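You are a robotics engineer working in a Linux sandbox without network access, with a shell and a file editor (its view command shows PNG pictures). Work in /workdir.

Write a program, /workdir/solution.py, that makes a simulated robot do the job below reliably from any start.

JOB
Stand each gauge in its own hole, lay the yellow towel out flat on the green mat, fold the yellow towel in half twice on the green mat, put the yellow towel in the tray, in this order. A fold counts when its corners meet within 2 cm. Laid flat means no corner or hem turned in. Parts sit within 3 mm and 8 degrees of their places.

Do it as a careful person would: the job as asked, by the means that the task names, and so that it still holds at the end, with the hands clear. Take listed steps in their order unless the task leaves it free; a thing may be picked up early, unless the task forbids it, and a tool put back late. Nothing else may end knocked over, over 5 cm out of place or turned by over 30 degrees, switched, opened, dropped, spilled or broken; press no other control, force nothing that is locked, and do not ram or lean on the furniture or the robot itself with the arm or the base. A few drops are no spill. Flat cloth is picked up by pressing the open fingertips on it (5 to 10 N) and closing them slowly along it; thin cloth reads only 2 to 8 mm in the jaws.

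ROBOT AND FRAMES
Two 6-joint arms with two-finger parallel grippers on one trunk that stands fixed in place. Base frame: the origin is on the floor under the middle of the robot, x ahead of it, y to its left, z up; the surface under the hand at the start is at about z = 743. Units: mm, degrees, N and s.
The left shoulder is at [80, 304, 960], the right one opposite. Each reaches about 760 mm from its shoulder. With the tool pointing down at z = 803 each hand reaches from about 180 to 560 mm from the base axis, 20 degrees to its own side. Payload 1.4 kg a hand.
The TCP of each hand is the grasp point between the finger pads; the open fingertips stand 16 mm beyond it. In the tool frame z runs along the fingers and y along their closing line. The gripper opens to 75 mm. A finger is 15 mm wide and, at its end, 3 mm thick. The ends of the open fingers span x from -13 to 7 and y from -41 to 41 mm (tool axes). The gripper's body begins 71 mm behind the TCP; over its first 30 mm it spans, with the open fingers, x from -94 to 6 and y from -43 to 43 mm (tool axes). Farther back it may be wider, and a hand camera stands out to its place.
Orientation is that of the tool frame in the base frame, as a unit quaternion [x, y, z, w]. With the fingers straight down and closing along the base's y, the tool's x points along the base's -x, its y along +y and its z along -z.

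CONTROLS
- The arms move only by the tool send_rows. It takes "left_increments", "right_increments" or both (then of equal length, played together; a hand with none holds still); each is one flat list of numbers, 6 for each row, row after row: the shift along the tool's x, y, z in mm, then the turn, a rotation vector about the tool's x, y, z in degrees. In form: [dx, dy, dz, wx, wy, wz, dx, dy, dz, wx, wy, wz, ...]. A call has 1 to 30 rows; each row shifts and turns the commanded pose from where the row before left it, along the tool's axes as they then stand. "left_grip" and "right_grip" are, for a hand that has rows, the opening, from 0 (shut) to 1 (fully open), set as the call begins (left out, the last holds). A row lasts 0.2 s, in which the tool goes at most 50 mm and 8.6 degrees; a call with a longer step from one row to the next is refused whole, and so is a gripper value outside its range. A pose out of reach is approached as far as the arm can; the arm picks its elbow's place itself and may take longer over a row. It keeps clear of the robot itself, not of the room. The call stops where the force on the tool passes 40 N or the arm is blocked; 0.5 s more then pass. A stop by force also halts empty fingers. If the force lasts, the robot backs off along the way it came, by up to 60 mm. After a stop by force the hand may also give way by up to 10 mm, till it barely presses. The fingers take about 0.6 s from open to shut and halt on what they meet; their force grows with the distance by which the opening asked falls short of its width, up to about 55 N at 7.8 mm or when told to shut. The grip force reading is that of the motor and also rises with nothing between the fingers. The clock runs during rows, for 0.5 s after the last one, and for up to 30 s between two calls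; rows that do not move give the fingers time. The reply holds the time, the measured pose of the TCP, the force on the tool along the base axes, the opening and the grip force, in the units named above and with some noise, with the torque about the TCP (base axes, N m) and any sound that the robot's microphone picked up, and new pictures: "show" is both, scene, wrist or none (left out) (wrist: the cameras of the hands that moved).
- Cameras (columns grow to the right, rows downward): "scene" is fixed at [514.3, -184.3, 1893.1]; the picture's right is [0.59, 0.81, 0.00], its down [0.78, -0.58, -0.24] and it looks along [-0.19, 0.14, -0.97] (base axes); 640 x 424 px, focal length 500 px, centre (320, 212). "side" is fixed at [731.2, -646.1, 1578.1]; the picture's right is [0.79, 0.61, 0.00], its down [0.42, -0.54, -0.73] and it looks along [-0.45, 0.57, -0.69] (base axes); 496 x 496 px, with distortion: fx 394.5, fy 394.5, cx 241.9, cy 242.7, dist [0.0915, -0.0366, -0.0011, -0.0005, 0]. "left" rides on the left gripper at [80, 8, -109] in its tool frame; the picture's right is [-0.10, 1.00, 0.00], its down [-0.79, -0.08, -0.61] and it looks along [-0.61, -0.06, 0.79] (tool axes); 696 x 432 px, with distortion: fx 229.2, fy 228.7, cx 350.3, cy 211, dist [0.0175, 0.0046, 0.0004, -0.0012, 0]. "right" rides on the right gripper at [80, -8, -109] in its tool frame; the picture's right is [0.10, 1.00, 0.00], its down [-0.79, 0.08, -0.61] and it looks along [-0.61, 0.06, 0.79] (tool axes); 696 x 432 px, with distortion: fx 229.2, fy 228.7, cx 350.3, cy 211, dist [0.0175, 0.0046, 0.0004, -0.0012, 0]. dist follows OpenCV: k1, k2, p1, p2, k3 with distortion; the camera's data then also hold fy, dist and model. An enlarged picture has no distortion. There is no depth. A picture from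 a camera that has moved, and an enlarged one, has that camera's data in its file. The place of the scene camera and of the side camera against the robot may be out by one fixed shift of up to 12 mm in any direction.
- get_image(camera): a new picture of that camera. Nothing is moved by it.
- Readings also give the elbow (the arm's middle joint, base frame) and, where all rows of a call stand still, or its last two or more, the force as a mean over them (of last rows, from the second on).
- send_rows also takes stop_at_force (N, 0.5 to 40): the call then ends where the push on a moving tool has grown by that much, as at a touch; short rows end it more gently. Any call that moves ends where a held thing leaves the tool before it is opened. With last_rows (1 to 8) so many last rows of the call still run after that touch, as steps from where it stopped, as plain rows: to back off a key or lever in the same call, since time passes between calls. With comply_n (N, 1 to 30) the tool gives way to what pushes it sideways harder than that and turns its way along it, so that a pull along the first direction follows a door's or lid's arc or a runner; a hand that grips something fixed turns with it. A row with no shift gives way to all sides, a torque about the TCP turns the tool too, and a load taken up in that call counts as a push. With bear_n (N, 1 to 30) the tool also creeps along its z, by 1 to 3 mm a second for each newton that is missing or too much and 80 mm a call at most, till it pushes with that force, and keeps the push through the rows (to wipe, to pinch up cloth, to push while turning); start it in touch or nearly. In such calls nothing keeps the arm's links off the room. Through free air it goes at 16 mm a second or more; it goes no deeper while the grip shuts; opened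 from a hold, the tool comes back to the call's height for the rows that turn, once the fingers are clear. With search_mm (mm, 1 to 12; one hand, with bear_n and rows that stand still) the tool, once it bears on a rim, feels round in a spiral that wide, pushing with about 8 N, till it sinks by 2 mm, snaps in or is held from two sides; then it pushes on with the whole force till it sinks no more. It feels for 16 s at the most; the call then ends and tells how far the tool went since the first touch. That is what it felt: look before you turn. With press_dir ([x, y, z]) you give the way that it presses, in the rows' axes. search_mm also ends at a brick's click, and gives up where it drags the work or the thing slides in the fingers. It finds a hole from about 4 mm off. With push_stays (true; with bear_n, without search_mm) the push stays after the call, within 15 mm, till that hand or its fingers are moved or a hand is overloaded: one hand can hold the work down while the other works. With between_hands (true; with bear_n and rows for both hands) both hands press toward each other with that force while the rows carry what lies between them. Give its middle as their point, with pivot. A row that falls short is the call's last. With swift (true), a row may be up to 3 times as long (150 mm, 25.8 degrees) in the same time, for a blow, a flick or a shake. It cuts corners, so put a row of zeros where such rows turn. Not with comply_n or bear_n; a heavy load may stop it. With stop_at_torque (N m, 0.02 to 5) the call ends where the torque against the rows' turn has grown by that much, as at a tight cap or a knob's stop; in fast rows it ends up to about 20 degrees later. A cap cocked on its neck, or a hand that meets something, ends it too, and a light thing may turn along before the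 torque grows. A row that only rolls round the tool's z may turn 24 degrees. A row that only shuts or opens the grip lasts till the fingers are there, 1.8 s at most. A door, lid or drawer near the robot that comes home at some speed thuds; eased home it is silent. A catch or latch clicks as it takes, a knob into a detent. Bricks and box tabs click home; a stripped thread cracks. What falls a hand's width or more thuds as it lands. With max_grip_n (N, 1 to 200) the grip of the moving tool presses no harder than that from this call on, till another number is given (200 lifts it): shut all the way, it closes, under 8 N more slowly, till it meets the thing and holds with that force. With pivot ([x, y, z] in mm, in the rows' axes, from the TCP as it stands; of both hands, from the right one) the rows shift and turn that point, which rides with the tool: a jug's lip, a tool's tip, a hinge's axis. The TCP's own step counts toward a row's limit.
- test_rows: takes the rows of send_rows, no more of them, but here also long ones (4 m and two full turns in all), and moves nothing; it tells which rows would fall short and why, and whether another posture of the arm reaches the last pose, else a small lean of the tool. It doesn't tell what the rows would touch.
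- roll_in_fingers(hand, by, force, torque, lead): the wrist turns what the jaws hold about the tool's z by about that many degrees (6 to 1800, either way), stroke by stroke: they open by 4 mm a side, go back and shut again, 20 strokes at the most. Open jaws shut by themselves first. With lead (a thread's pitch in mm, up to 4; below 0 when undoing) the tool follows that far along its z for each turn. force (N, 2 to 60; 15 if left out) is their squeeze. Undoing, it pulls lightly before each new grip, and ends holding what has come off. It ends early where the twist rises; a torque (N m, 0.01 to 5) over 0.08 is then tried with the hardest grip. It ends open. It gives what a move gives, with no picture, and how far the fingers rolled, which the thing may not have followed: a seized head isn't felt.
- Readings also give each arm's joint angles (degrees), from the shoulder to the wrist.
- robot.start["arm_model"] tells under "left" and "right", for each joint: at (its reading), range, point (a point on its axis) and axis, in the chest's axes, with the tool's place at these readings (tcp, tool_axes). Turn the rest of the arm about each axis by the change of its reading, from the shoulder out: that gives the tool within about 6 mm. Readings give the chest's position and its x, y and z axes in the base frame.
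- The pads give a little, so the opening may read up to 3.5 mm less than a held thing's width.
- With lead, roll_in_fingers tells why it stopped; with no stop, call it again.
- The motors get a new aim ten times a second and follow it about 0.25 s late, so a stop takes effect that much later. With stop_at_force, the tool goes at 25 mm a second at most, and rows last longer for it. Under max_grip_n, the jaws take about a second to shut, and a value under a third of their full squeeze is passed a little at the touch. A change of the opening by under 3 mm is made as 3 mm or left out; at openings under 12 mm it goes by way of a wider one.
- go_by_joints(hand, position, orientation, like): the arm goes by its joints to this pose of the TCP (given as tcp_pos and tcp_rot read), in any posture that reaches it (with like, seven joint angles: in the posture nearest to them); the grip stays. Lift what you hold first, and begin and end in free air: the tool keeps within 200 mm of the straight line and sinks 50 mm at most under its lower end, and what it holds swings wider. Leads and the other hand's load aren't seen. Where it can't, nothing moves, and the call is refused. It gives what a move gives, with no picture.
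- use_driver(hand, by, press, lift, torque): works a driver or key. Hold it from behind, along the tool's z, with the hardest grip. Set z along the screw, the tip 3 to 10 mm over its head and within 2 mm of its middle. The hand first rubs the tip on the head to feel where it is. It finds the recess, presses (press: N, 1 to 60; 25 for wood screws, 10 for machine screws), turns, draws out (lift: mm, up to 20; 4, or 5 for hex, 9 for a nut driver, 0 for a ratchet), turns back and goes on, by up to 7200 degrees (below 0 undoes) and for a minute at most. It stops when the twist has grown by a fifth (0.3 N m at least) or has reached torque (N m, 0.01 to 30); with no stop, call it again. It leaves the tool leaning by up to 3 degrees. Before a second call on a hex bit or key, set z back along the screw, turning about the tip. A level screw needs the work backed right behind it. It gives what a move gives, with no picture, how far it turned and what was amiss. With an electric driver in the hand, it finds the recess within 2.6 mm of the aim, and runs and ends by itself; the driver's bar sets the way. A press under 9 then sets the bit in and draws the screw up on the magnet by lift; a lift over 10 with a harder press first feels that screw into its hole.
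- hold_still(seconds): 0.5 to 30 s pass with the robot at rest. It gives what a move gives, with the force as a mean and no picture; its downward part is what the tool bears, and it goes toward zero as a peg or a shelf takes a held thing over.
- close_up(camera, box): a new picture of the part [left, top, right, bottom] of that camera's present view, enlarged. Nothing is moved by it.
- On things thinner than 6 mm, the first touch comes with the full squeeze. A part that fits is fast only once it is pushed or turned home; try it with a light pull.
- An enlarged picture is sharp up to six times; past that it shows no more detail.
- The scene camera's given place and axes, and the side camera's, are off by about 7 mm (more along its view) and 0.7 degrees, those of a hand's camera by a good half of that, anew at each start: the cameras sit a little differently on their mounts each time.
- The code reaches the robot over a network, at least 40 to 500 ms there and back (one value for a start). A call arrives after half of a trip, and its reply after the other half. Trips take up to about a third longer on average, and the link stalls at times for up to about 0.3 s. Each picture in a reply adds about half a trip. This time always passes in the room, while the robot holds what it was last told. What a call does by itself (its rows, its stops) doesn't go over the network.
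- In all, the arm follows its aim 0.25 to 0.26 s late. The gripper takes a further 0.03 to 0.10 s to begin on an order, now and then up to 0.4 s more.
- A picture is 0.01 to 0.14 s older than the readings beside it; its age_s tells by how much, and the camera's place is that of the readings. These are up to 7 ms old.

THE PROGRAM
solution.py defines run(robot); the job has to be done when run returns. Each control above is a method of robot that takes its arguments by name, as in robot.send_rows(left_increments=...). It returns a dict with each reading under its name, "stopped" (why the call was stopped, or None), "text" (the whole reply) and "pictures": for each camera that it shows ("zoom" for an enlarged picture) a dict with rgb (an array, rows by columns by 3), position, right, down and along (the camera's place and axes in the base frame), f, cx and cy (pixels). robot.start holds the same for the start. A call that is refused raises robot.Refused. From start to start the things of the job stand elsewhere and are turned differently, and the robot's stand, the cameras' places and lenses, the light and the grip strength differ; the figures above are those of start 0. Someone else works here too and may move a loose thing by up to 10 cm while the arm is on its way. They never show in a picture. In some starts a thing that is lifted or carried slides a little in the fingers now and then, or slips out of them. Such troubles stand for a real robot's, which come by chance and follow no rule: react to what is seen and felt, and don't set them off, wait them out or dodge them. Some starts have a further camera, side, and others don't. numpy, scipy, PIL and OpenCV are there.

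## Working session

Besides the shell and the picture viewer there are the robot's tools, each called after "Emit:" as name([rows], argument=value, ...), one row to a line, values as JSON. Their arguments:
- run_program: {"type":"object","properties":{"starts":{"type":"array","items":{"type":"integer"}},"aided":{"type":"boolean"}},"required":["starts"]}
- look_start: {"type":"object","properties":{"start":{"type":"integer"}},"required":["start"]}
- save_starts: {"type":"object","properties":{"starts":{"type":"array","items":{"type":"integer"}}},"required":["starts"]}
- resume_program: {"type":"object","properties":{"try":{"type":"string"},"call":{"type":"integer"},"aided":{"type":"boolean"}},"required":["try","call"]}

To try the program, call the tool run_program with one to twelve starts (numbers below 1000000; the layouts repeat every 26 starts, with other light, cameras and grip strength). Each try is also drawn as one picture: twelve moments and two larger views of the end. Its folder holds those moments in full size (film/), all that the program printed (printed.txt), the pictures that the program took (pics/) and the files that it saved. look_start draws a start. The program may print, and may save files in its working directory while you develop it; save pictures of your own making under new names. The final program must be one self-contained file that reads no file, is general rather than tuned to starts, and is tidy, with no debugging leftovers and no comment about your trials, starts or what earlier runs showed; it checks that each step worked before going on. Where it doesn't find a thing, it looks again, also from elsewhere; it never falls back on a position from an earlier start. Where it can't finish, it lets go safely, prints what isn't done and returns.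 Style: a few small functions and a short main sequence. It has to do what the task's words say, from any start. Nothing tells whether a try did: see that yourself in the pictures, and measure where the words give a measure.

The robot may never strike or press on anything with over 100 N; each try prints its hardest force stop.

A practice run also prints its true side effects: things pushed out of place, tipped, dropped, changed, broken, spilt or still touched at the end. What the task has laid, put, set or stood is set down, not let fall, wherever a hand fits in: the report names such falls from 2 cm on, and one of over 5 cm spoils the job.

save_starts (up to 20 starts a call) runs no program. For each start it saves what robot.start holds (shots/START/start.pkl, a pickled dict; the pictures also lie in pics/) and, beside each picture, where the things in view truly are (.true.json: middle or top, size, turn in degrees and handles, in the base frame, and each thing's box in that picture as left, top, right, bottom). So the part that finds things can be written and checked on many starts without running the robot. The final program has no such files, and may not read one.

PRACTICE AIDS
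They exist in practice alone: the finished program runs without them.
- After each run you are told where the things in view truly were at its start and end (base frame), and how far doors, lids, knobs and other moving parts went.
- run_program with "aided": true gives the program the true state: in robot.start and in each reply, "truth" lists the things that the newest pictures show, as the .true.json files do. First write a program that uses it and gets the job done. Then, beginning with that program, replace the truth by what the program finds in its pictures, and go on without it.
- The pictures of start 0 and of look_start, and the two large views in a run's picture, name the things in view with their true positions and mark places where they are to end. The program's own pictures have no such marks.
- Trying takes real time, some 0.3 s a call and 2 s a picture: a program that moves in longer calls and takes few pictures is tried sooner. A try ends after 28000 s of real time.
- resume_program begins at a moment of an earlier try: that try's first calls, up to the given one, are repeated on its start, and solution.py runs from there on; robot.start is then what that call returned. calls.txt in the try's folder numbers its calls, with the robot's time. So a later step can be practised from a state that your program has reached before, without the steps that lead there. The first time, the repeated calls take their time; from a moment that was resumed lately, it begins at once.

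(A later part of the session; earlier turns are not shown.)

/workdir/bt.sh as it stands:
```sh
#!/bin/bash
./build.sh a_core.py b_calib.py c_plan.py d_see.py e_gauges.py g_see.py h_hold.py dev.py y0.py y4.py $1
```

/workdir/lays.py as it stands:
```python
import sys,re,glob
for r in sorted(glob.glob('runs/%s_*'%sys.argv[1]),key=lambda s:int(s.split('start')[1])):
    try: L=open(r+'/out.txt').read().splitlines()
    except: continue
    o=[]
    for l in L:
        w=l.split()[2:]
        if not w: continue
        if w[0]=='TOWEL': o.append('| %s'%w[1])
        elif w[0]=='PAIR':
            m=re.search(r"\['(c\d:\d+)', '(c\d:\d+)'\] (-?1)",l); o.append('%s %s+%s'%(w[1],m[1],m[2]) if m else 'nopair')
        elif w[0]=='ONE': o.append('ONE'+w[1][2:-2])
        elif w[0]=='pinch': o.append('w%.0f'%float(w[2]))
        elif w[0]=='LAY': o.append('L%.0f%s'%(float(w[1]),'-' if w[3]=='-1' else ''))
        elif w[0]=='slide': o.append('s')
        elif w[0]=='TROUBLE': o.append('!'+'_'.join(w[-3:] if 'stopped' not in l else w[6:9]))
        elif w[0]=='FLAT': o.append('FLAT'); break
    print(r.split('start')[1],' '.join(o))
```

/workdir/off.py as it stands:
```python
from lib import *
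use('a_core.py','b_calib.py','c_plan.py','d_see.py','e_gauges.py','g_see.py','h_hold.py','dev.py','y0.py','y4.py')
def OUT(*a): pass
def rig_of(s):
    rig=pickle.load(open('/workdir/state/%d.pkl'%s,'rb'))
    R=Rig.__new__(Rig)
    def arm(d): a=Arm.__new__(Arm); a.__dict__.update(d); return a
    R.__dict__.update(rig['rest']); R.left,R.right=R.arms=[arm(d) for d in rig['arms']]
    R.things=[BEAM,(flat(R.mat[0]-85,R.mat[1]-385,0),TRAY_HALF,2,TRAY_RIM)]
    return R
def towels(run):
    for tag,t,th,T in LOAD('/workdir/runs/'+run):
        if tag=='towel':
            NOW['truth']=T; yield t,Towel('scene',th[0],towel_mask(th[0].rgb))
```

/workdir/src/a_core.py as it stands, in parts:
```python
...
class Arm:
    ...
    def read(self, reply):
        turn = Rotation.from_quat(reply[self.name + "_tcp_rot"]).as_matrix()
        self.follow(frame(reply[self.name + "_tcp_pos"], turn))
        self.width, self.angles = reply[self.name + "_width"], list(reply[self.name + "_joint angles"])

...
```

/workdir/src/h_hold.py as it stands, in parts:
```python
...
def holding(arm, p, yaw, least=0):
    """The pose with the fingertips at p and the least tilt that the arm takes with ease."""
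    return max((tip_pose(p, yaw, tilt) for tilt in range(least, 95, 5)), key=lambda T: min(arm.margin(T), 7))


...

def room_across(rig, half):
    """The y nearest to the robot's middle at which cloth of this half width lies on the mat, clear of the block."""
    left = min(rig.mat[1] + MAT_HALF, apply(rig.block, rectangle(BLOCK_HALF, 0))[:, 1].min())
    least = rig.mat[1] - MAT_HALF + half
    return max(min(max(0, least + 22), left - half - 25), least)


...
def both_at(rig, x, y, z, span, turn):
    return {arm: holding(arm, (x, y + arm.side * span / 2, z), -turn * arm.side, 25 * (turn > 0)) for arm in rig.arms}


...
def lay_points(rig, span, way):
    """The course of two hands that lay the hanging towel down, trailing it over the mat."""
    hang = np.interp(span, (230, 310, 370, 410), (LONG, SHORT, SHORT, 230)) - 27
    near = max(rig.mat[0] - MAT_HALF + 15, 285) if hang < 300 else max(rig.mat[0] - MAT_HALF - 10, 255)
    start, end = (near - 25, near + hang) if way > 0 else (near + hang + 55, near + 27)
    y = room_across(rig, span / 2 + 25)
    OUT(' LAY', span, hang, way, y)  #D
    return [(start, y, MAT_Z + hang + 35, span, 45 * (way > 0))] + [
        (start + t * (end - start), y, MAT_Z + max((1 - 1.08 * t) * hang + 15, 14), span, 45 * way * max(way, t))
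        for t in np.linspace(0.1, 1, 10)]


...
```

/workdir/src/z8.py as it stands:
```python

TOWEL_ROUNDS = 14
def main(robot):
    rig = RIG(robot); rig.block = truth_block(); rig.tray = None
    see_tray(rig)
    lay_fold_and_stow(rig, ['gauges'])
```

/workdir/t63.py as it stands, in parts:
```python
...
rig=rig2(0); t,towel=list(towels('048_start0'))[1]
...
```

```bash
cd /workdir; python3 - <<'E'
s=open('src/h_hold.py').read()
s=s.replace("def room_across(rig, half):","def room_across(rig, half, gap=25):").replace("left - half - 25), least)","left - half - gap), least)")
s=s.replace("y = room_across(rig, span / 2 + 25)","y = room_across(rig, span / 2 + 25, 25 if hang < 300 else 95)")
s=s.replace("""    return {arm: holding(arm, (x, y + arm.side * span / 2, z), -turn * arm.side, 25 * (turn > 0)) for arm in rig.arms}""","""    least = 25 * (turn > 0 and span < 290)
    return {arm: holding(arm, (x, y + arm.side * span / 2, z), -turn * arm.side, least) for arm in rig.arms}""")
open('src/h_hold.py','w').write(s)
s=open('lays.py').read()
s=s.replace("""        elif w[0]=='FLAT': o.append('FLAT'); break""","""        elif w[0]=='DONE': o.append('<%s>'%''.join(w[1:]))
        elif w[0]=='FOLDED':
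            d=eval(l[l.index('{'):]); o.append('F[%s xy%d]'%('/'.join(str(v[0]) for v in d.values()) if len(d)<3 else '%d%s'%(max(v[0] for v in d.values()),'' if len(d)==6 else '!'), max([(v[1][0]**2+v[1][1]**2)**.5 for v in d.values()]+[0])))""")
s=s.replace("""'%s %s+%s'%(w[1],m[1],m[2])""","""'%.0f %s+%s'%(float(w[1]),m[1][1:],m[2][1:])""")
s=s.replace("""o.append('w%.0f'%float(w[2]))""","""(o.append('w%.0f'%float(w[2])) if not 1.2<float(w[2])<3.6 else None)""")
open('lays.py','w').write(s)
E
python3 t63.py | grep margin | cut -c1-400; ./bt.sh z8.py; python3 -c "import solution"
```

```text
195 1 margin 9 apart 76 clear 71 | 195 -1 margin 7 apart 33 clear 31 | 230 1 margin 8 apart 111 clear 59 | 230 -1 margin 8 apart 72 clear 31 | 350 1 margin 8 apart 127 clear 69 | 350 -1 margin 9 apart 201 clear 61 | 440 1 margin 9 apart 217 clear 32 | 440 -1 margin 11 apart 290 clear 21 | 
195 1 margin 8 apart 76 clear 29 | 195 -1 margin 8 apart 45 clear 31 | 230 1 margin 8 apart 111 clear 29 | 230 -1 margin 8 apart 84 clear 31 | 350 1 margin 8 apart 129 clear 45 | 350 -1 margin 8 apart 205 clear 61 | 440 1 margin 8 apart 218 clear 32 | 440 -1 margin 10 apart 289 clear 21 | 
195 1 margin 8 apart 76 clear 122 | 195 -1 margin -25 apart 39 clear 62 | 230 1 margin 8 apart 111 clear 91 | 230 -1 margin -25 apart 71 clear 62 | 350 1 margin 7 apart 141 clear 86 | 350 -1 margin 8 apart 196 clear 87 | 440 1 margin 7 apart 212 clear 32 | 440 -1 margin 7 apart 275 clear 21 | 
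195 1 margin 7 apart 76 clear 33 | 195 -1 margin 7 apart 31 clear 63 | 230 1 margin 9 apart 111 clear 21 | 230 -1 margin 8 apart 65 clear 63 | 350 1 margin 8 apart 128 clear 45 | 350 -1 margin 8 apart 198 clear 37 | 440 1 margin 9 apart 217 clear 32 | 440 -1 margin 9 apart 290 clear 21 | 
```

Emit:
run_program(starts=[0,1,2,3,4,5,7,8,9,10,11,12], aided=true)

```text
start 0: the program ran to its end; ended at 741 s after 377 calls; force stops 0; side effects: none; picture: runs/054_start0/film.png
truly, at the start (base frame, mm): oak block middle [548.0, 361.0, 755.0], turned 20.0 degrees; sixteen millimetre gauge middle [419.0, 350.0, 771.0], turned -100.0 degrees; twenty millimetre gauge middle [217.0, 445.0, 771.0], turned -179.0 degrees; twenty-four millimetre gauge middle [217.0, 301.0, 771.0], turned 148.0 degrees; twenty-eight millimetre gauge middle [251.0, 512.0, 771.0], turned 42.0 degrees; thirty-two millimetre gauge middle [412.0, 299.0, 771.0], turned -82.0 degrees; thirty-six millimetre gauge middle [451.0, 498.0, 771.0], turned 126.0 degrees; forty millimetre gauge middle [282.0, 368.0, 771.0], turned -151.0 degrees; yellow towel middle [333.0, -134.0, 763.0], its own corners [[322.0, -191.0, 744.0], [372.0, -224.0, 790.0], [435.0, -115.0, 744.0], [260.0, -10.0, 744.0]], 29% lying open; green mat top [455.0, 0.0, 743.0], turned -90.0 degrees; tray top [370.0, -385.0, 744.0], turned -90.0 degrees
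truly, at the end (base frame, mm): oak block middle [548.0, 361.0, 755.0], turned 20.0 degrees; sixteen millimetre gauge middle [419.0, 350.0, 771.0], turned -100.0 degrees; twenty millimetre gauge middle [217.0, 445.0, 771.0], turned -179.0 degrees; twenty-four millimetre gauge middle [217.0, 301.0, 771.0], turned 148.0 degrees; twenty-eight millimetre gauge middle [251.0, 512.0, 771.0], turned 42.0 degrees; thirty-two millimetre gauge middle [412.0, 299.0, 771.0], turned -82.0 degrees; thirty-six millimetre gauge middle [451.0, 498.0, 771.0], turned 126.0 degrees; forty millimetre gauge middle [282.0, 368.0, 771.0], turned -151.0 degrees; yellow towel middle [401.0, 11.0, 745.0], its own corners [[290.0, -202.0, 744.0], [540.0, -152.0, 744.0], [510.0, 220.0, 753.0], [255.0, 184.0, 744.0]], 100% lying open; green mat top [455.0, 0.0, 743.0], turned -90.0 degrees; tray top [372.0, -384.0, 744.0], turned -90.0 degrees; tray middle [372.0, -384.0, 755.0], turned -90.0 degrees
[17 21s] calib [456.1  -0.1   0. ] 0.71 5 5
[57 105s] STOPPED stopped in row 3 (left hand): the held thing left the tool; the commanded pose is now the measured one
CRASH Failed('the towel would not take its shape') [('run', 1884), ('main', 1977), ('lay_fold_and_stow', 1839)]
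real 1341 cpu 15

start 1: the program ran to its end; ended at 606 s after 285 calls; force stops 0; side effects: none; picture: runs/054_start1/film.png
truly, at the start (base frame, mm): oak block middle [567.0, 305.0, 755.0], turned -156.0 degrees; sixteen millimetre gauge middle [442.0, 327.0, 771.0], turned 140.0 degrees; twenty millimetre gauge middle [265.0, 307.0, 771.0], turned -77.0 degrees; twenty-four millimetre gauge middle [373.0, 345.0, 771.0], turned -66.0 degrees; twenty-eight millimetre gauge middle [537.0, 422.0, 771.0], turned 25.0 degrees; thirty-two millimetre gauge middle [388.0, 421.0, 771.0], turned -86.0 degrees; thirty-six millimetre gauge middle [250.0, 229.0, 771.0], turned 156.0 degrees; forty millimetre gauge middle [322.0, 278.0, 771.0], turned -43.0 degrees; yellow towel middle [374.0, -144.0, 764.0], its own corners [[379.0, -191.0, 744.0], [462.0, -206.0, 772.0], [487.0, -156.0, 744.0], [315.0, -13.0, 744.0]], 28% lying open; green mat top [505.0, -50.0, 743.0], turned -90.0 degrees; tray top [420.0, -435.0, 744.0], turned -90.0 degrees
truly, at the end (base frame, mm): oak block middle [567.0, 305.0, 755.0], turned -156.0 degrees; sixteen millimetre gauge middle [442.0, 327.0, 771.0], turned 140.0 degrees; twenty millimetre gauge middle [265.0, 307.0, 771.0], turned -77.0 degrees; twenty-four millimetre gauge middle [373.0, 345.0, 771.0], turned -66.0 degrees; twenty-eight millimetre gauge middle [537.0, 422.0, 771.0], turned 25.0 degrees; thirty-two millimetre gauge middle [388.0, 421.0, 771.0], turned -86.0 degrees; thirty-six millimetre gauge middle [250.0, 229.0, 771.0], turned 156.0 degrees; forty millimetre gauge middle [322.0, 278.0, 771.0], turned -43.0 degrees; yellow towel middle [452.0, -28.0, 745.0], its own corners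 [[639.0, 120.0, 745.0], [642.0, -144.0, 744.0], [261.0, -174.0, 747.0], [262.0, 93.0, 757.0]], 97% lying open; green mat top [505.0, -50.0, 743.0], turned -90.0 degrees; tray top [420.0, -435.0, 744.0], turned -90.0 degrees
[17 23s] calib [505.9 -50.5  -0.3] 0.6 5 5
[281 602s] STOPPED stopped in row 5 (right hand): the held thing left the tool; the commanded pose is now the measured one
CRASH Failed('the towel would not take its shape') [('run', 1884), ('main', 1977), ('lay_fold_and_stow', 1839)]
real 1151 cpu 15

start 2: the program ran to its end; ended at 656 s after 322 calls; force stops 0; side effects: none; picture: runs/054_start2/film.png
truly, at the start (base frame, mm): oak block middle [581.0, 369.0, 755.0], turned -156.0 degrees; sixteen millimetre gauge middle [350.0, 355.0, 771.0], turned 38.0 degrees; twenty millimetre gauge middle [329.0, 451.0, 771.0], turned -106.0 degrees; twenty-four millimetre gauge middle [220.0, 215.0, 771.0], turned -139.0 degrees; twenty-eight millimetre gauge middle [395.0, 324.0, 771.0], turned 86.0 degrees; thirty-two millimetre gauge middle [464.0, 227.0, 771.0], turned -171.0 degrees; thirty-six millimetre gauge middle [335.0, 245.0, 771.0], turned -96.0 degrees; forty millimetre gauge middle [241.0, 318.0, 771.0], turned -150.0 degrees; yellow towel middle [306.0, -195.0, 762.0], its own corners [[308.0, -246.0, 744.0], [375.0, -261.0, 777.0], [420.0, -151.0, 744.0], [208.0, -70.0, 744.0]], 33% lying open; green mat top [455.0, -100.0, 743.0], turned -90.0 degrees; tray top [370.0, -485.0, 744.0], turned -90.0 degrees
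truly, at the end (base frame, mm): oak block middle [581.0, 369.0, 755.0], turned -156.0 degrees; sixteen millimetre gauge middle [350.0, 355.0, 771.0], turned 38.0 degrees; twenty millimetre gauge middle [329.0, 451.0, 771.0], turned -106.0 degrees; twenty-four millimetre gauge middle [220.0, 215.0, 771.0], turned -139.0 degrees; twenty-eight millimetre gauge middle [395.0, 324.0, 771.0], turned 86.0 degrees; thirty-two millimetre gauge middle [464.0, 227.0, 771.0], turned -171.0 degrees; thirty-six millimetre gauge middle [335.0, 245.0, 771.0], turned -96.0 degrees; forty millimetre gauge middle [241.0, 318.0, 771.0], turned -150.0 degrees; yellow towel middle [386.0, -35.0, 758.0], its own corners [[371.0, 58.0, 756.0], [457.0, 35.0, 760.0], [441.0, 42.0, 744.0], [400.0, -33.0, 744.0]], 26% lying open; green mat top [455.0, -100.0, 743.0], turned -90.0 degrees; tray top [370.0, -485.0, 744.0], turned -90.0 degrees; tray middle [370.0, -485.0, 755.0], turned -90.0 degrees
[17 20s] calib [ 455.6 -100.3    0.1] 2.16 5 5
CRASH Failed('the towel would not take its shape') [('run', 1884), ('main', 1977), ('lay_fold_and_stow', 1839)]
real 1189 cpu 14

start 3: the program ran to its end; ended at 781 s after 337 calls; force stops 0; side effects: none; picture: runs/054_start3/film.png
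truly, at the start (base frame, mm): oak block middle [616.0, 358.0, 755.0], turned 92.0 degrees; sixteen millimetre gauge middle [417.0, 350.0, 771.0], turned -143.0 degrees; twenty millimetre gauge middle [561.0, 243.0, 771.0], turned -93.0 degrees; twenty-four millimetre gauge middle [347.0, 432.0, 771.0], turned 70.0 degrees; twenty-eight millimetre gauge middle [328.0, 344.0, 771.0], turned -174.0 degrees; thirty-two millimetre gauge middle [521.0, 384.0, 771.0], turned 3.0 degrees; thirty-six millimetre gauge middle [467.0, 312.0, 771.0], turned 82.0 degrees; forty millimetre gauge middle [436.0, 418.0, 771.0], turned -166.0 degrees; yellow towel middle [382.0, -214.0, 761.0], its own corners [[383.0, -276.0, 744.0], [398.0, -371.0, 772.0], [406.0, -157.0, 744.0], [267.0, -136.0, 741.0]], 29% lying open; green mat top [555.0, -50.0, 743.0], turned -90.0 degrees; tray top [470.0, -435.0, 744.0], turned -90.0 degrees; tray middle [470.0, -435.0, 755.0], turned -90.0 degrees
truly, at the end (base frame, mm): oak block middle [616.0, 358.0, 755.0], turned 92.0 degrees; sixteen millimetre gauge middle [417.0, 350.0, 771.0], turned -143.0 degrees; twenty millimetre gauge middle [561.0, 243.0, 771.0], turned -93.0 degrees; twenty-four millimetre gauge middle [347.0, 432.0, 771.0], turned 70.0 degrees; twenty-eight millimetre gauge middle [328.0, 344.0, 771.0], turned -174.0 degrees; thirty-two millimetre gauge middle [521.0, 384.0, 771.0], turned 3.0 degrees; thirty-six millimetre gauge middle [467.0, 312.0, 771.0], turned 82.0 degrees; forty millimetre gauge middle [436.0, 418.0, 771.0], turned -166.0 degrees; yellow towel middle [446.0, -25.0, 745.0], its own corners [[310.0, 170.0, 746.0], [579.0, 163.0, 756.0], [583.0, -220.0, 745.0], [309.0, -221.0, 751.0]], 99% lying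 open; green mat top [555.0, -50.0, 743.0], turned -90.0 degrees; tray top [470.0, -435.0, 744.0], turned -90.0 degrees; tray middle [470.0, -435.0, 755.0], turned -90.0 degrees
[17 26s] calib [556.3 -49.7   0.2] 0.65 5 5
[294 675s] STOPPED stopped in row 4 (right hand): the held thing left the tool; the commanded pose is now the measured one
CRASH Failed('the towel would not take its shape') [('run', 1884), ('main', 1977), ('lay_fold_and_stow', 1839)]
real 1424 cpu 15

start 4: the program ran to its end; ended at 566 s after 291 calls; force stops 0; side effects: none; picture: runs/054_start4/film.png
truly, at the start (base frame, mm): oak block middle [679.0, 353.0, 755.0], turned 178.0 degrees; sixteen millimetre gauge middle [439.0, 467.0, 771.0], turned 74.0 degrees; twenty millimetre gauge middle [564.0, 293.0, 771.0], turned 139.0 degrees; twenty-four millimetre gauge middle [562.0, 474.0, 771.0], turned -24.0 degrees; twenty-eight millimetre gauge middle [441.0, 277.0, 771.0], turned -48.0 degrees; thirty-two millimetre gauge middle [380.0, 414.0, 771.0], turned -161.0 degrees; thirty-six millimetre gauge middle [448.0, 389.0, 771.0], turned 69.0 degrees; forty millimetre gauge middle [522.0, 356.0, 771.0], turned -177.0 degrees; yellow towel middle [391.0, -194.0, 760.0], its own corners [[364.0, -223.0, 744.0], [447.0, -329.0, 769.0], [454.0, -222.0, 744.0], [340.0, -50.0, 744.0]], 31% lying open; green mat top [555.0, -50.0, 743.0], turned -90.0 degrees; tray top [470.0, -435.0, 744.0], turned -90.0 degrees; tray middle [470.0, -435.0, 755.0], turned -90.0 degrees
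truly, at the end (base frame, mm): oak block middle [679.0, 353.0, 755.0], turned 178.0 degrees; sixteen millimetre gauge middle [439.0, 467.0, 771.0], turned 74.0 degrees; twenty millimetre gauge middle [564.0, 293.0, 771.0], turned 139.0 degrees; twenty-four millimetre gauge middle [562.0, 474.0, 771.0], turned -24.0 degrees; twenty-eight millimetre gauge middle [441.0, 277.0, 771.0], turned -48.0 degrees; thirty-two millimetre gauge middle [380.0, 414.0, 771.0], turned -161.0 degrees; thirty-six millimetre gauge middle [448.0, 389.0, 771.0], turned 69.0 degrees; forty millimetre gauge middle [522.0, 356.0, 771.0], turned -177.0 degrees; yellow towel middle [472.0, -436.0, 751.0], its own corners [[533.0, -536.0, 745.0], [572.0, -489.0, 745.0], [567.0, -476.0, 745.0], [526.0, -469.0, 745.0]], 30% lying open; green mat top [555.0, -50.0, 743.0], turned -90.0 degrees; tray top [470.0, -435.0, 744.0], turned -90.0 degrees; tray middle [470.0, -435.0, 755.0], turned -90.0 degrees
[17 21s] calib [555.5 -51.1  -0.1] 0.7 5 5
real 976 cpu 12

start 5: the program ran to its end; ended at 667 s after 312 calls; force stops 0; side effects: none; picture: runs/054_start5/film.png
truly, at the start (base frame, mm): oak block middle [611.0, 345.0, 755.0], turned 42.0 degrees; sixteen millimetre gauge middle [448.0, 433.0, 771.0], turned -42.0 degrees; twenty millimetre gauge middle [328.0, 221.0, 771.0], turned 70.0 degrees; twenty-four millimetre gauge middle [300.0, 270.0, 771.0], turned -142.0 degrees; twenty-eight millimetre gauge middle [396.0, 407.0, 771.0], turned -97.0 degrees; thirty-two millimetre gauge middle [401.0, 265.0, 771.0], turned -100.0 degrees; thirty-six millimetre gauge middle [371.0, 339.0, 771.0], turned 86.0 degrees; forty millimetre gauge middle [374.0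, 499.0, 771.0], turned -69.0 degrees; yellow towel middle [331.0, -192.0, 763.0], its own corners [[317.0, -240.0, 744.0], [427.0, -219.0, 773.0], [438.0, -172.0, 744.0], [235.0, -97.0, 743.0]], 27% lying open; green mat top [505.0, -50.0, 743.0], turned -90.0 degrees; tray top [420.0, -435.0, 744.0], turned -90.0 degrees; tray middle [420.0, -435.0, 755.0], turned -90.0 degrees
truly, at the end (base frame, mm): oak block middle [611.0, 345.0, 755.0], turned 42.0 degrees; sixteen millimetre gauge middle [448.0, 433.0, 771.0], turned -42.0 degrees; twenty millimetre gauge middle [328.0, 221.0, 771.0], turned 70.0 degrees; twenty-four millimetre gauge middle [300.0, 270.0, 771.0], turned -142.0 degrees; twenty-eight millimetre gauge middle [396.0, 407.0, 771.0], turned -97.0 degrees; thirty-two millimetre gauge middle [401.0, 265.0, 771.0], turned -100.0 degrees; thirty-six millimetre gauge middle [371.0, 339.0, 771.0], turned 86.0 degrees; forty millimetre gauge middle [374.0, 499.0, 771.0], turned -69.0 degrees; yellow towel middle [436.0, -16.0, 745.0], its own corners [[561.0, -208.0, 756.0], [290.0, -204.0, 748.0], [314.0, 187.0, 744.0], [579.0, 163.0, 756.0]], 97% lying open; green mat top [505.0, -50.0, 743.0], turned -90.0 degrees; tray top [422.0, -433.0, 744.0], turned -90.0 degrees; tray middle [422.0, -433.0, 755.0], turned -90.0 degrees
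[17 24s] calib [506.6 -50.1   0.1] 0.63 5 5
CRASH Failed('the towel would not take its shape') [('run', 1884), ('main', 1977), ('lay_fold_and_stow', 1839)]
real 1341 cpu 14

start 7: the program ran to its end; ended at 311 s after 166 calls; force stops 0; side effects: none; picture: runs/054_start7/film.png
truly, at the start (base frame, mm): oak block middle [613.0, 405.0, 755.0], turned 13.0 degrees; sixteen millimetre gauge middle [356.0, 399.0, 771.0], turned 4.0 degrees; twenty millimetre gauge middle [457.0, 529.0, 771.0], turned -146.0 degrees; twenty-four millimetre gauge middle [474.0, 462.0, 771.0], turned 29.0 degrees; twenty-eight millimetre gauge middle [400.0, 371.0, 771.0], turned 151.0 degrees; thirty-two millimetre gauge middle [360.0, 500.0, 771.0], turned -91.0 degrees; thirty-six millimetre gauge middle [525.0, 589.0, 771.0], turned 156.0 degrees; forty millimetre gauge middle [330.0, 564.0, 771.0], turned -46.0 degrees; yellow towel middle [376.0, -97.0, 762.0], its own corners [[378.0, -144.0, 744.0], [473.0, -140.0, 744.0], [461.0, -54.0, 744.0], [324.0, 23.0, 744.0]], 31% lying open; green mat top [555.0, 50.0, 743.0], turned -90.0 degrees; tray top [470.0, -335.0, 744.0], turned -90.0 degrees
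truly, at the end (base frame, mm): oak block middle [613.0, 405.0, 755.0], turned 13.0 degrees; sixteen millimetre gauge middle [356.0, 399.0, 771.0], turned 4.0 degrees; twenty millimetre gauge middle [457.0, 529.0, 771.0], turned -146.0 degrees; twenty-four millimetre gauge middle [474.0, 462.0, 771.0], turned 29.0 degrees; twenty-eight millimetre gauge middle [400.0, 371.0, 771.0], turned 151.0 degrees; thirty-two millimetre gauge middle [360.0, 500.0, 771.0], turned -91.0 degrees; thirty-six millimetre gauge middle [525.0, 589.0, 771.0], turned 156.0 degrees; forty millimetre gauge middle [330.0, 564.0, 771.0], turned -46.0 degrees; yellow towel middle [463.0, -334.0, 754.0], its own corners [[563.0, -362.0, 745.0], [549.0, -377.0, 745.0], [555.0, -411.0, 745.0], [569.0, -377.0, 755.0]], 27% lying open; green mat top [555.0, 50.0, 743.0], turned -90.0 degrees; tray top [470.0, -335.0, 744.0], turned -90.0 degrees; tray middle [470.0, -335.0, 755.0], turned -90.0 degrees
[17 23s] calib [557.   50.6   0.1] 0.68 5 5
real 629 cpu 9

start 8: the program ran to its end; ended at 603 s after 300 calls; force stops 0; side effects: none; picture: runs/054_start8/film.png
truly, at the start (base frame, mm): oak block middle [532.0, 297.0, 755.0], turned -72.0 degrees; sixteen millimetre gauge middle [416.0, 358.0, 771.0], turned -154.0 degrees; twenty millimetre gauge middle [356.0, 326.0, 771.0], turned -8.0 degrees; twenty-four millimetre gauge middle [359.0, 259.0, 771.0], turned -20.0 degrees; twenty-eight millimetre gauge middle [295.0, 363.0, 771.0], turned 137.0 degrees; thirty-two millimetre gauge middle [416.0, 302.0, 771.0], turned 71.0 degrees; thirty-six millimetre gauge middle [380.0, 416.0, 771.0], turned 33.0 degrees; forty millimetre gauge middle [601.0, 451.0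, 771.0], turned -25.0 degrees; yellow towel middle [364.0, -148.0, 764.0], its own corners [[345.0, -200.0, 744.0], [413.0, -244.0, 757.0], [444.0, -191.0, 744.0], [337.0, 3.0, 744.0]], 27% lying open; green mat top [505.0, -50.0, 743.0], turned -90.0 degrees; tray top [420.0, -435.0, 744.0], turned -90.0 degrees
truly, at the end (base frame, mm): oak block middle [532.0, 297.0, 755.0], turned -72.0 degrees; sixteen millimetre gauge middle [416.0, 358.0, 771.0], turned -154.0 degrees; twenty millimetre gauge middle [356.0, 326.0, 771.0], turned -8.0 degrees; twenty-four millimetre gauge middle [359.0, 259.0, 771.0], turned -20.0 degrees; twenty-eight millimetre gauge middle [295.0, 363.0, 771.0], turned 137.0 degrees; thirty-two millimetre gauge middle [416.0, 302.0, 771.0], turned 71.0 degrees; thirty-six millimetre gauge middle [380.0, 416.0, 771.0], turned 33.0 degrees; forty millimetre gauge middle [601.0, 451.0, 771.0], turned -25.0 degrees; yellow towel middle [447.0, -4.0, 744.0], its own corners [[293.0, 177.0, 746.0], [558.0, 196.0, 754.0], [597.0, -187.0, 744.0], [326.0, -206.0, 756.0]], 100% lying open; green mat top [505.0, -50.0, 743.0], turned -90.0 degrees; tray top [420.0, -435.0, 744.0], turned -90.0 degrees; tray middle [420.0, -435.0, 755.0], turned -90.0 degrees
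[17 20s] calib [505.8 -50.2  -0.2] 0.66 5 5
[193 402s] STOPPED stopped in row 5 (left hand): the held thing left the tool; the commanded pose is now the measured one
[211 437s] STOPPED stopped in row 5 (left hand): the held thing left the tool; the commanded pose is now the measured one
CRASH Failed('the towel would not take its shape') [('run', 1884), ('main', 1977), ('lay_fold_and_stow', 1839)]
real 1109 cpu 14

start 9: the program ran to its end; ended at 803 s after 338 calls; force stops 0; side effects: none; picture: runs/054_start9/film.png
truly, at the start (base frame, mm): oak block middle [623.0, 356.0, 755.0], turned 174.0 degrees; sixteen millimetre gauge middle [505.0, 402.0, 771.0], turned -143.0 degrees; twenty millimetre gauge middle [260.0, 389.0, 771.0], turned 98.0 degrees; twenty-four millimetre gauge middle [387.0, 244.0, 771.0], turned -121.0 degrees; twenty-eight millimetre gauge middle [447.0, 334.0, 771.0], turned 179.0 degrees; thirty-two millimetre gauge middle [266.0, 295.0, 771.0], turned -159.0 degrees; thirty-six millimetre gauge middle [344.0, 436.0, 771.0], turned -134.0 degrees; forty millimetre gauge middle [528.0, 252.0, 771.0], turned 72.0 degrees; yellow towel middle [338.0, -208.0, 766.0], its own corners [[337.0, -263.0, 744.0], [457.0, -216.0, 744.0], [428.0, -170.0, 744.0], [237.0, -149.0, 743.0]], 25% lying open; green mat top [505.0, -50.0, 743.0], turned -90.0 degrees; tray top [420.0, -435.0, 744.0], turned -90.0 degrees
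truly, at the end (base frame, mm): oak block middle [623.0, 356.0, 755.0], turned 174.0 degrees; sixteen millimetre gauge middle [505.0, 402.0, 771.0], turned -143.0 degrees; twenty millimetre gauge middle [260.0, 389.0, 771.0], turned 98.0 degrees; twenty-four millimetre gauge middle [387.0, 244.0, 771.0], turned -121.0 degrees; twenty-eight millimetre gauge middle [447.0, 334.0, 771.0], turned 179.0 degrees; thirty-two millimetre gauge middle [266.0, 295.0, 771.0], turned -159.0 degrees; thirty-six millimetre gauge middle [344.0, 436.0, 771.0], turned -134.0 degrees; forty millimetre gauge middle [528.0, 252.0, 771.0], turned 72.0 degrees; yellow towel middle [469.0, -19.0, 749.0], its own corners [[418.0, 100.0, 755.0], [463.0, 187.0, 744.0], [301.0, -143.0, 744.0], [543.0, -244.0, 757.0]], 67% lying open; green mat top [505.0, -50.0, 743.0], turned -90.0 degrees; tray top [419.0, -434.0, 744.0], turned -90.0 degrees; tray middle [419.0, -434.0, 755.0], turned -90.0 degrees
[17 27s] calib [507.3 -49.    0.3] 0.69 5 5
[104 247s] STOPPED stopped in row 5 (left hand): the held thing left the tool; the commanded pose is now the measured one
CRASH Failed('the towel would not take its shape') [('run', 1884), ('main', 1977), ('lay_fold_and_stow', 1839)]
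real 1392 cpu 15

start 10: the program ran to its end; ended at 677 s after 294 calls; force stops 0; side effects: none; picture: runs/054_start10/film.png
truly, at the start (base frame, mm): oak block middle [438.0, 243.0, 755.0], turned 0.0 degrees; sixteen millimetre gauge middle [292.0, 219.0, 771.0], turned 17.0 degrees; twenty millimetre gauge middle [451.0, 337.0, 771.0], turned 165.0 degrees; twenty-four millimetre gauge middle [319.0, 440.0, 771.0], turned 117.0 degrees; twenty-eight millimetre gauge middle [366.0, 371.0, 771.0], turned 139.0 degrees; thirty-two millimetre gauge middle [234.0, 225.0, 771.0], turned 109.0 degrees; thirty-six millimetre gauge middle [218.0, 334.0, 771.0], turned -46.0 degrees; forty millimetre gauge middle [450.0, 450.0, 771.0], turned 9.0 degrees; yellow towel middle [332.0, -209.0, 762.0], its own corners [[334.0, -256.0, 744.0], [428.0, -248.0, 744.0], [442.0, -181.0, 744.0], [247.0, -82.0, 744.0]], 31% lying open; green mat top [455.0, -100.0, 743.0], turned -90.0 degrees; tray top [370.0, -485.0, 744.0], turned -90.0 degrees
truly, at the end (base frame, mm): oak block middle [438.0, 243.0, 755.0], turned 0.0 degrees; sixteen millimetre gauge middle [292.0, 219.0, 771.0], turned 17.0 degrees; twenty millimetre gauge middle [451.0, 337.0, 771.0], turned 165.0 degrees; twenty-four millimetre gauge middle [319.0, 440.0, 771.0], turned 117.0 degrees; twenty-eight millimetre gauge middle [366.0, 371.0, 771.0], turned 139.0 degrees; thirty-two millimetre gauge middle [234.0, 225.0, 771.0], turned 109.0 degrees; thirty-six millimetre gauge middle [218.0, 334.0, 771.0], turned -46.0 degrees; forty millimetre gauge middle [450.0, 450.0, 771.0], turned 9.0 degrees; yellow towel middle [422.0, -13.0, 746.0], its own corners [[507.0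, 121.0, 744.0], [321.0, 114.0, 744.0], [283.0, -200.0, 744.0], [546.0, -200.0, 754.0]], 89% lying open; green mat top [455.0, -100.0, 743.0], turned -90.0 degrees; tray top [370.0, -485.0, 744.0], turned -90.0 degrees; tray middle [370.0, -485.0, 755.0], turned -90.0 degrees
[17 22s] calib [ 456.9 -101.3   -0.3] 0.65 5 5
[153 344s] STOPPED stopped in row 3 (right hand): the held thing left the tool; the commanded pose is now the measured one
CRASH Failed('the towel would not take its shape') [('run', 1884), ('main', 1977), ('lay_fold_and_stow', 1839)]
real 1347 cpu 15

start 11: the program ran to its end; ended at 703 s after 303 calls; force stops 0; side effects: none; picture: runs/054_start11/film.png
truly, at the start (base frame, mm): oak block middle [524.0, 312.0, 755.0], turned -88.0 degrees; sixteen millimetre gauge middle [284.0, 328.0, 771.0], turned -32.0 degrees; twenty millimetre gauge middle [440.0, 390.0, 771.0], turned 6.0 degrees; twenty-four millimetre gauge middle [329.0, 330.0, 771.0], turned 0.0 degrees; twenty-eight millimetre gauge middle [270.0, 435.0, 771.0], turned -152.0 degrees; thirty-two millimetre gauge middle [649.0, 260.0, 771.0], turned 96.0 degrees; thirty-six millimetre gauge middle [583.0, 442.0, 771.0], turned -82.0 degrees; forty millimetre gauge middle [353.0, 250.0, 771.0], turned 29.0 degrees; yellow towel middle [303.0, -206.0, 764.0], its own corners [[284.0, -252.0, 744.0], [342.0, -322.0, 784.0], [300.0, -280.0, 792.0], [248.0, -70.0, 744.0]], 23% lying open; green mat top [505.0, -50.0, 743.0], turned -90.0 degrees; tray top [420.0, -435.0, 744.0], turned -90.0 degrees
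truly, at the end (base frame, mm): oak block middle [524.0, 312.0, 755.0], turned -88.0 degrees; sixteen millimetre gauge middle [284.0, 328.0, 771.0], turned -32.0 degrees; twenty millimetre gauge middle [440.0, 390.0, 771.0], turned 6.0 degrees; twenty-four millimetre gauge middle [329.0, 330.0, 771.0], turned 0.0 degrees; twenty-eight millimetre gauge middle [270.0, 435.0, 771.0], turned -152.0 degrees; thirty-two millimetre gauge middle [649.0, 260.0, 771.0], turned 96.0 degrees; thirty-six millimetre gauge middle [583.0, 442.0, 771.0], turned -82.0 degrees; forty millimetre gauge middle [353.0, 250.0, 771.0], turned 29.0 degrees; yellow towel middle [367.0, -6.0, 749.0], its own corners [[291.0, 145.0, 773.0], [503.0, 50.0, 759.0], [277.0, -217.0, 763.0], [484.0, -77.0, 759.0]], 54% lying open; green mat top [505.0, -50.0, 743.0], turned -90.0 degrees; tray top [420.0, -435.0, 744.0], turned -90.0 degrees; tray middle [420.0, -435.0, 755.0], turned -90.0 degrees
[17 26s] calib [508.4 -51.    0.4] 0.64 5 5
CRASH Failed('the towel would not take its shape') [('run', 1884), ('main', 1977), ('lay_fold_and_stow', 1839)]
real 1284 cpu 13

start 12: the program ran to its end; ended at 643 s after 309 calls; force stops 0; side effects: none; picture: runs/054_start12/film.png
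truly, at the start (base frame, mm): oak block middle [630.0, 251.0, 755.0], turned 26.0 degrees; sixteen millimetre gauge middle [374.0, 349.0, 771.0], turned -33.0 degrees; twenty millimetre gauge middle [452.0, 225.0, 771.0], turned 160.0 degrees; twenty-four millimetre gauge middle [309.0, 231.0, 771.0], turned -170.0 degrees; twenty-eight millimetre gauge middle [315.0, 293.0, 771.0], turned 52.0 degrees; thirty-two millimetre gauge middle [614.0, 417.0, 771.0], turned 157.0 degrees; thirty-six millimetre gauge middle [436.0, 389.0, 771.0], turned 73.0 degrees; forty millimetre gauge middle [428.0, 306.0, 771.0], turned 161.0 degrees; yellow towel middle [393.0, -248.0, 763.0], its own corners [[365.0, -280.0, 744.0], [418.0, -367.0, 769.0], [447.0, -268.0, 744.0], [372.0, -128.0, 744.0]], 25% lying open; green mat top [555.0, -100.0, 743.0], turned -90.0 degrees; tray top [470.0, -485.0, 744.0], turned -90.0 degrees
truly, at the end (base frame, mm): oak block middle [630.0, 251.0, 755.0], turned 26.0 degrees; sixteen millimetre gauge middle [374.0, 349.0, 771.0], turned -33.0 degrees; twenty millimetre gauge middle [452.0, 225.0, 771.0], turned 160.0 degrees; twenty-four millimetre gauge middle [309.0, 231.0, 771.0], turned -170.0 degrees; twenty-eight millimetre gauge middle [315.0, 293.0, 771.0], turned 52.0 degrees; thirty-two millimetre gauge middle [614.0, 417.0, 771.0], turned 157.0 degrees; thirty-six millimetre gauge middle [436.0, 389.0, 771.0], turned 73.0 degrees; forty millimetre gauge middle [428.0, 306.0, 771.0], turned 161.0 degrees; yellow towel middle [445.0, -76.0, 745.0], its own corners [[314.0, -278.0, 744.0], [581.0, -257.0, 744.0], [579.0, 110.0, 761.0], [330.0, 108.0, 744.0]], 96% lying open; green mat top [555.0, -100.0, 743.0], turned -90.0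 degrees; tray top [470.0, -485.0, 744.0], turned -90.0 degrees; tray middle [470.0, -485.0, 755.0], turned -90.0 degrees
[17 20s] calib [ 556.3 -100.5    0.1] 0.76 5 5
CRASH Failed('the towel would not take its shape') [('run', 1884), ('main', 1977), ('lay_fold_and_stow', 1839)]
real 1218 cpu 13
```

```bash
cd /workdir; python3 lays.py 054
```

```text
0 | 0.27 9 3:16+2:9 w8 L197 | 0.97 8 1:16+2:11 !hand):_the_held | 0.37 2 0:43+2:21 L384 | 0.38 2 1:16+2:13 L332- | 0.99 s | 0.93 s s | 1.01 <FLAT> | 0.51 F[23/6 xy23] <fold1> w12 | 0.28 F[60 xy60] <fold2> | 0.27 F[85! xy84] ONEc3:174 | 0.35 -1 0:25+3:106 L195 | 0.68 4 2:15+3:129 w13 L322- | 0.64 -0 2:24+1:11 L315 | 0.92 6 2:14+1:9 L329 | 0.97 s s s | 0.82 s s s s
1 | 0.26 -1 3:16+1:41 w10 L391 | 0.71 9 2:16+0:16 L457- | 0.61 4 2:22+3:17 w0 !missed_the_towel | 0.6 2 2:16+1:16 L336 | 0.48 ONEc2:22 w43 !missed_the_towel | 0.48 ONEc2:5 | 0.33 1 2:23+1:16 w0 !missed_the_towel | 0.33 1 2:23+1:32 w1 L455 | 0.29 ONEc3:16 w9 | 0.3 2 0:55+2:16 w0 !missed_the_towel | 0.3 4 0:15+3:55 L249- | 0.49 1 0:11+2:18 L463- | 0.55 3 0:8+1:17 L233 | 1.0 6 0:11+3:5 w23 !hand):_the_held
2 | 0.31 6 3:15+2:2 L195 | 0.92 6 3:4+0:14 L316- | 0.92 6 2:12+1:21 L362 | 0.94 6 3:17+0:17 L338- | 0.98 s | 0.94 s s s | 1.01 <FLAT> | 0.52 F[4/14 xy12] <fold1> | 0.27 F[95! xy95] ONEc0:147 w4 | 0.33 2 3:92+1:137 L202- | 0.55 7 0:12+1:11 L236 | 1.01 3 0:12+3:11 L352- | 0.76 7 1:6+2:14 L359 | 1.0 <FLAT> | 0.5 F[26/17 xy17] <fold1>
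3 | 0.28 1 3:16+1:17 L423- | 0.49 5 3:21+0:15 w12 L319 | 0.37 1 3:14+1:18 w12 w14 L404- | 0.53 5 2:15+1:27 w13 L337 | 0.95 5 2:14+1:18 L347 | 0.98 s | 0.96 s s s s | 1.01 <FLAT> | 0.51 F[2/3 xy3] <fold1> | 0.25 F[98 xy98] ONEc0:162 w10 | 0.32 0 3:15+2:166 w8 w10 L272- | 0.56 3 0:13+1:23 L195 | 0.94 3 0:13+3:25 w20 !hand):_the_held | 0.94 4 0:10+3:9 L342- | 0.82 12 1:13+2:15 L362
4 | 0.31 8 3:16+2:22 L237 | 0.89 13 0:17+1:14 L239- | 0.95 6 1:14+2:14 L336- | 0.73 11 0:18+3:15 L359 | 0.99 s s | 0.8 s s s | 1.0 8 0:17+3:14 L363 | 0.99 s s | 0.85 s s | 1.01 <FLAT> | 0.51 F[13/3 xy5] <fold1> w12 | 0.27 F[41 xy40] <fold2> w13 | 0.3 F[68 xy68] <tray>
5 | 0.27 1 3:17+1:67 w9 L373- | 0.59 14 2:14+1:14 L358 | 0.99 <FLAT> | 0.51 F[2/4 xy4] <fold1> | 0.25 F[87! xy87] <fold2> | 0.25 ONEc1:143 | 0.33 6 1:105+1:156 L227- | 0.45 1 3:15+0:15 L350 | 0.89 14 2:17+1:11 L360- | 0.99 <FLAT> | 0.5 F[14/15 xy10] <fold1> w7 | 0.27 F[99! xy99] ONEc3:17 | 0.49 1 3:38+1:41 w12 L434- | 0.54 5 3:37+0:14 w10 L360
7 | 0.3 2 3:7+1:15 L440 | 0.46 5 3:5+0:17 L335- | 0.98 s | 0.95 s | 0.99 <FLAT> | 0.51 F[4/4 xy4] <fold1> w10 | 0.28 F[53 xy53] <fold2> | 0.26 F[49 xy49] <tray>
8 | 0.27 7 3:16+2:18 w13 L221 | 0.95 8 3:15+0:14 L352- | 0.89 13 2:17+1:14 L361 | 1.0 <FLAT> | 0.51 F[7/4 xy7] <fold1> w12 | 0.25 F[80 xy80] ONEc0:148 | 0.31 5 3:75+2:156 L251- | 0.58 9 0:14+1:11 L238 | 1.0 6 2:15+1:12 w20 !hand):_the_held | 1.0 3 2:14+1:14 w27 !hand):_the_held | 1.0 2 2:14+1:14 w0 !missed_the_towel | 0.99 7 0:14+3:12 L334- | 0.89 3 0:16+3:9 w1 L364- | 0.99 s | 0.95 s
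9 | 0.23 3 3:18+1:14 L458 | 0.55 7 3:7+2:17 L230- | 0.92 7 0:11+1:14 L241 | 0.95 6 2:17+1:13 w21 !hand):_the_held | 0.96 5 2:16+1:13 w15 L330- | 0.91 5 3:8+0:14 L359 | 0.98 s s | 0.89 s s | 1.0 <FLAT> | 0.51 F[9/23 xy21] <fold1> | 0.27 F[99! xy97] <fold2> | 0.29 ONEc0:3 | 0.47 2 1:58+2:36 L355- | 0.3 0 1:40+2:27 w6 w7 L325- | 0.29 1 1:41+3:20 w4 L380
10 | 0.32 9 3:17+2:10 L195 | 0.76 9 0:17+1:16 L210- | 0.94 1 3:31+0:17 L331- | 0.78 3 2:15+3:18 L212- | 0.84 8 1:15+0:5 L250 | 0.94 ONEc2:15 | 0.33 3 0:56+2:3 w14 w13 !hand):_the_held | 0.39 1 0:43+2:7 w14 L375- | 0.6 2 0:10+3:15 w9 L349 | 0.85 3 1:30+2:16 L288- | 1.1 2 1:44+3:33 w12 L399- | 0.6 3 0:14+3:31 w7 L369 | 0.94 8 1:13+2:14 L306- | 0.87 2 1:13+2:17 L287-
11 | 0.22 ONEc2:73 | 0.29 5 1:68+2:30 w12 L338- | 0.84 13 0:15+3:11 L356 | 0.99 s | 0.91 s | 1.0 <FLAT> | 0.51 F[7/9 xy9] <fold1> w13 | 0.26 F[88 xy88] ONEc2:135 | 0.37 2 1:56+0:143 L243- | 0.59 7 2:13+3:8 L236 | 1.0 6 0:15+3:10 w17 L334- | 0.86 5 3:14+2:11 L212- | 0.89 6 3:24+2:12 L235- | 0.88 ONEc0:6 | 0.36 2 0:25+2:14 L411-
12 | 0.25 2 3:17+1:14 w14 L450 | 0.47 6 3:11+0:16 L337- | 0.97 s | 0.93 s s | 0.99 <FLAT> | 0.51 F[28/5 xy16] <fold1> | 0.26 F[94 xy94] ONEc0:123 | 0.3 4 3:4+2:14 L230 | 0.98 7 3:11+0:18 w0 !missed_the_towel | 0.97 5 3:8+0:16 L322- | 0.9 4 2:13+1:7 L332 | 0.88 ONEc0:14 | 0.45 2 2:64+0:16 L376- | 0.55 4 2:10+1:12 L351 | 0.97 8 2:11+1:16 L360
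```

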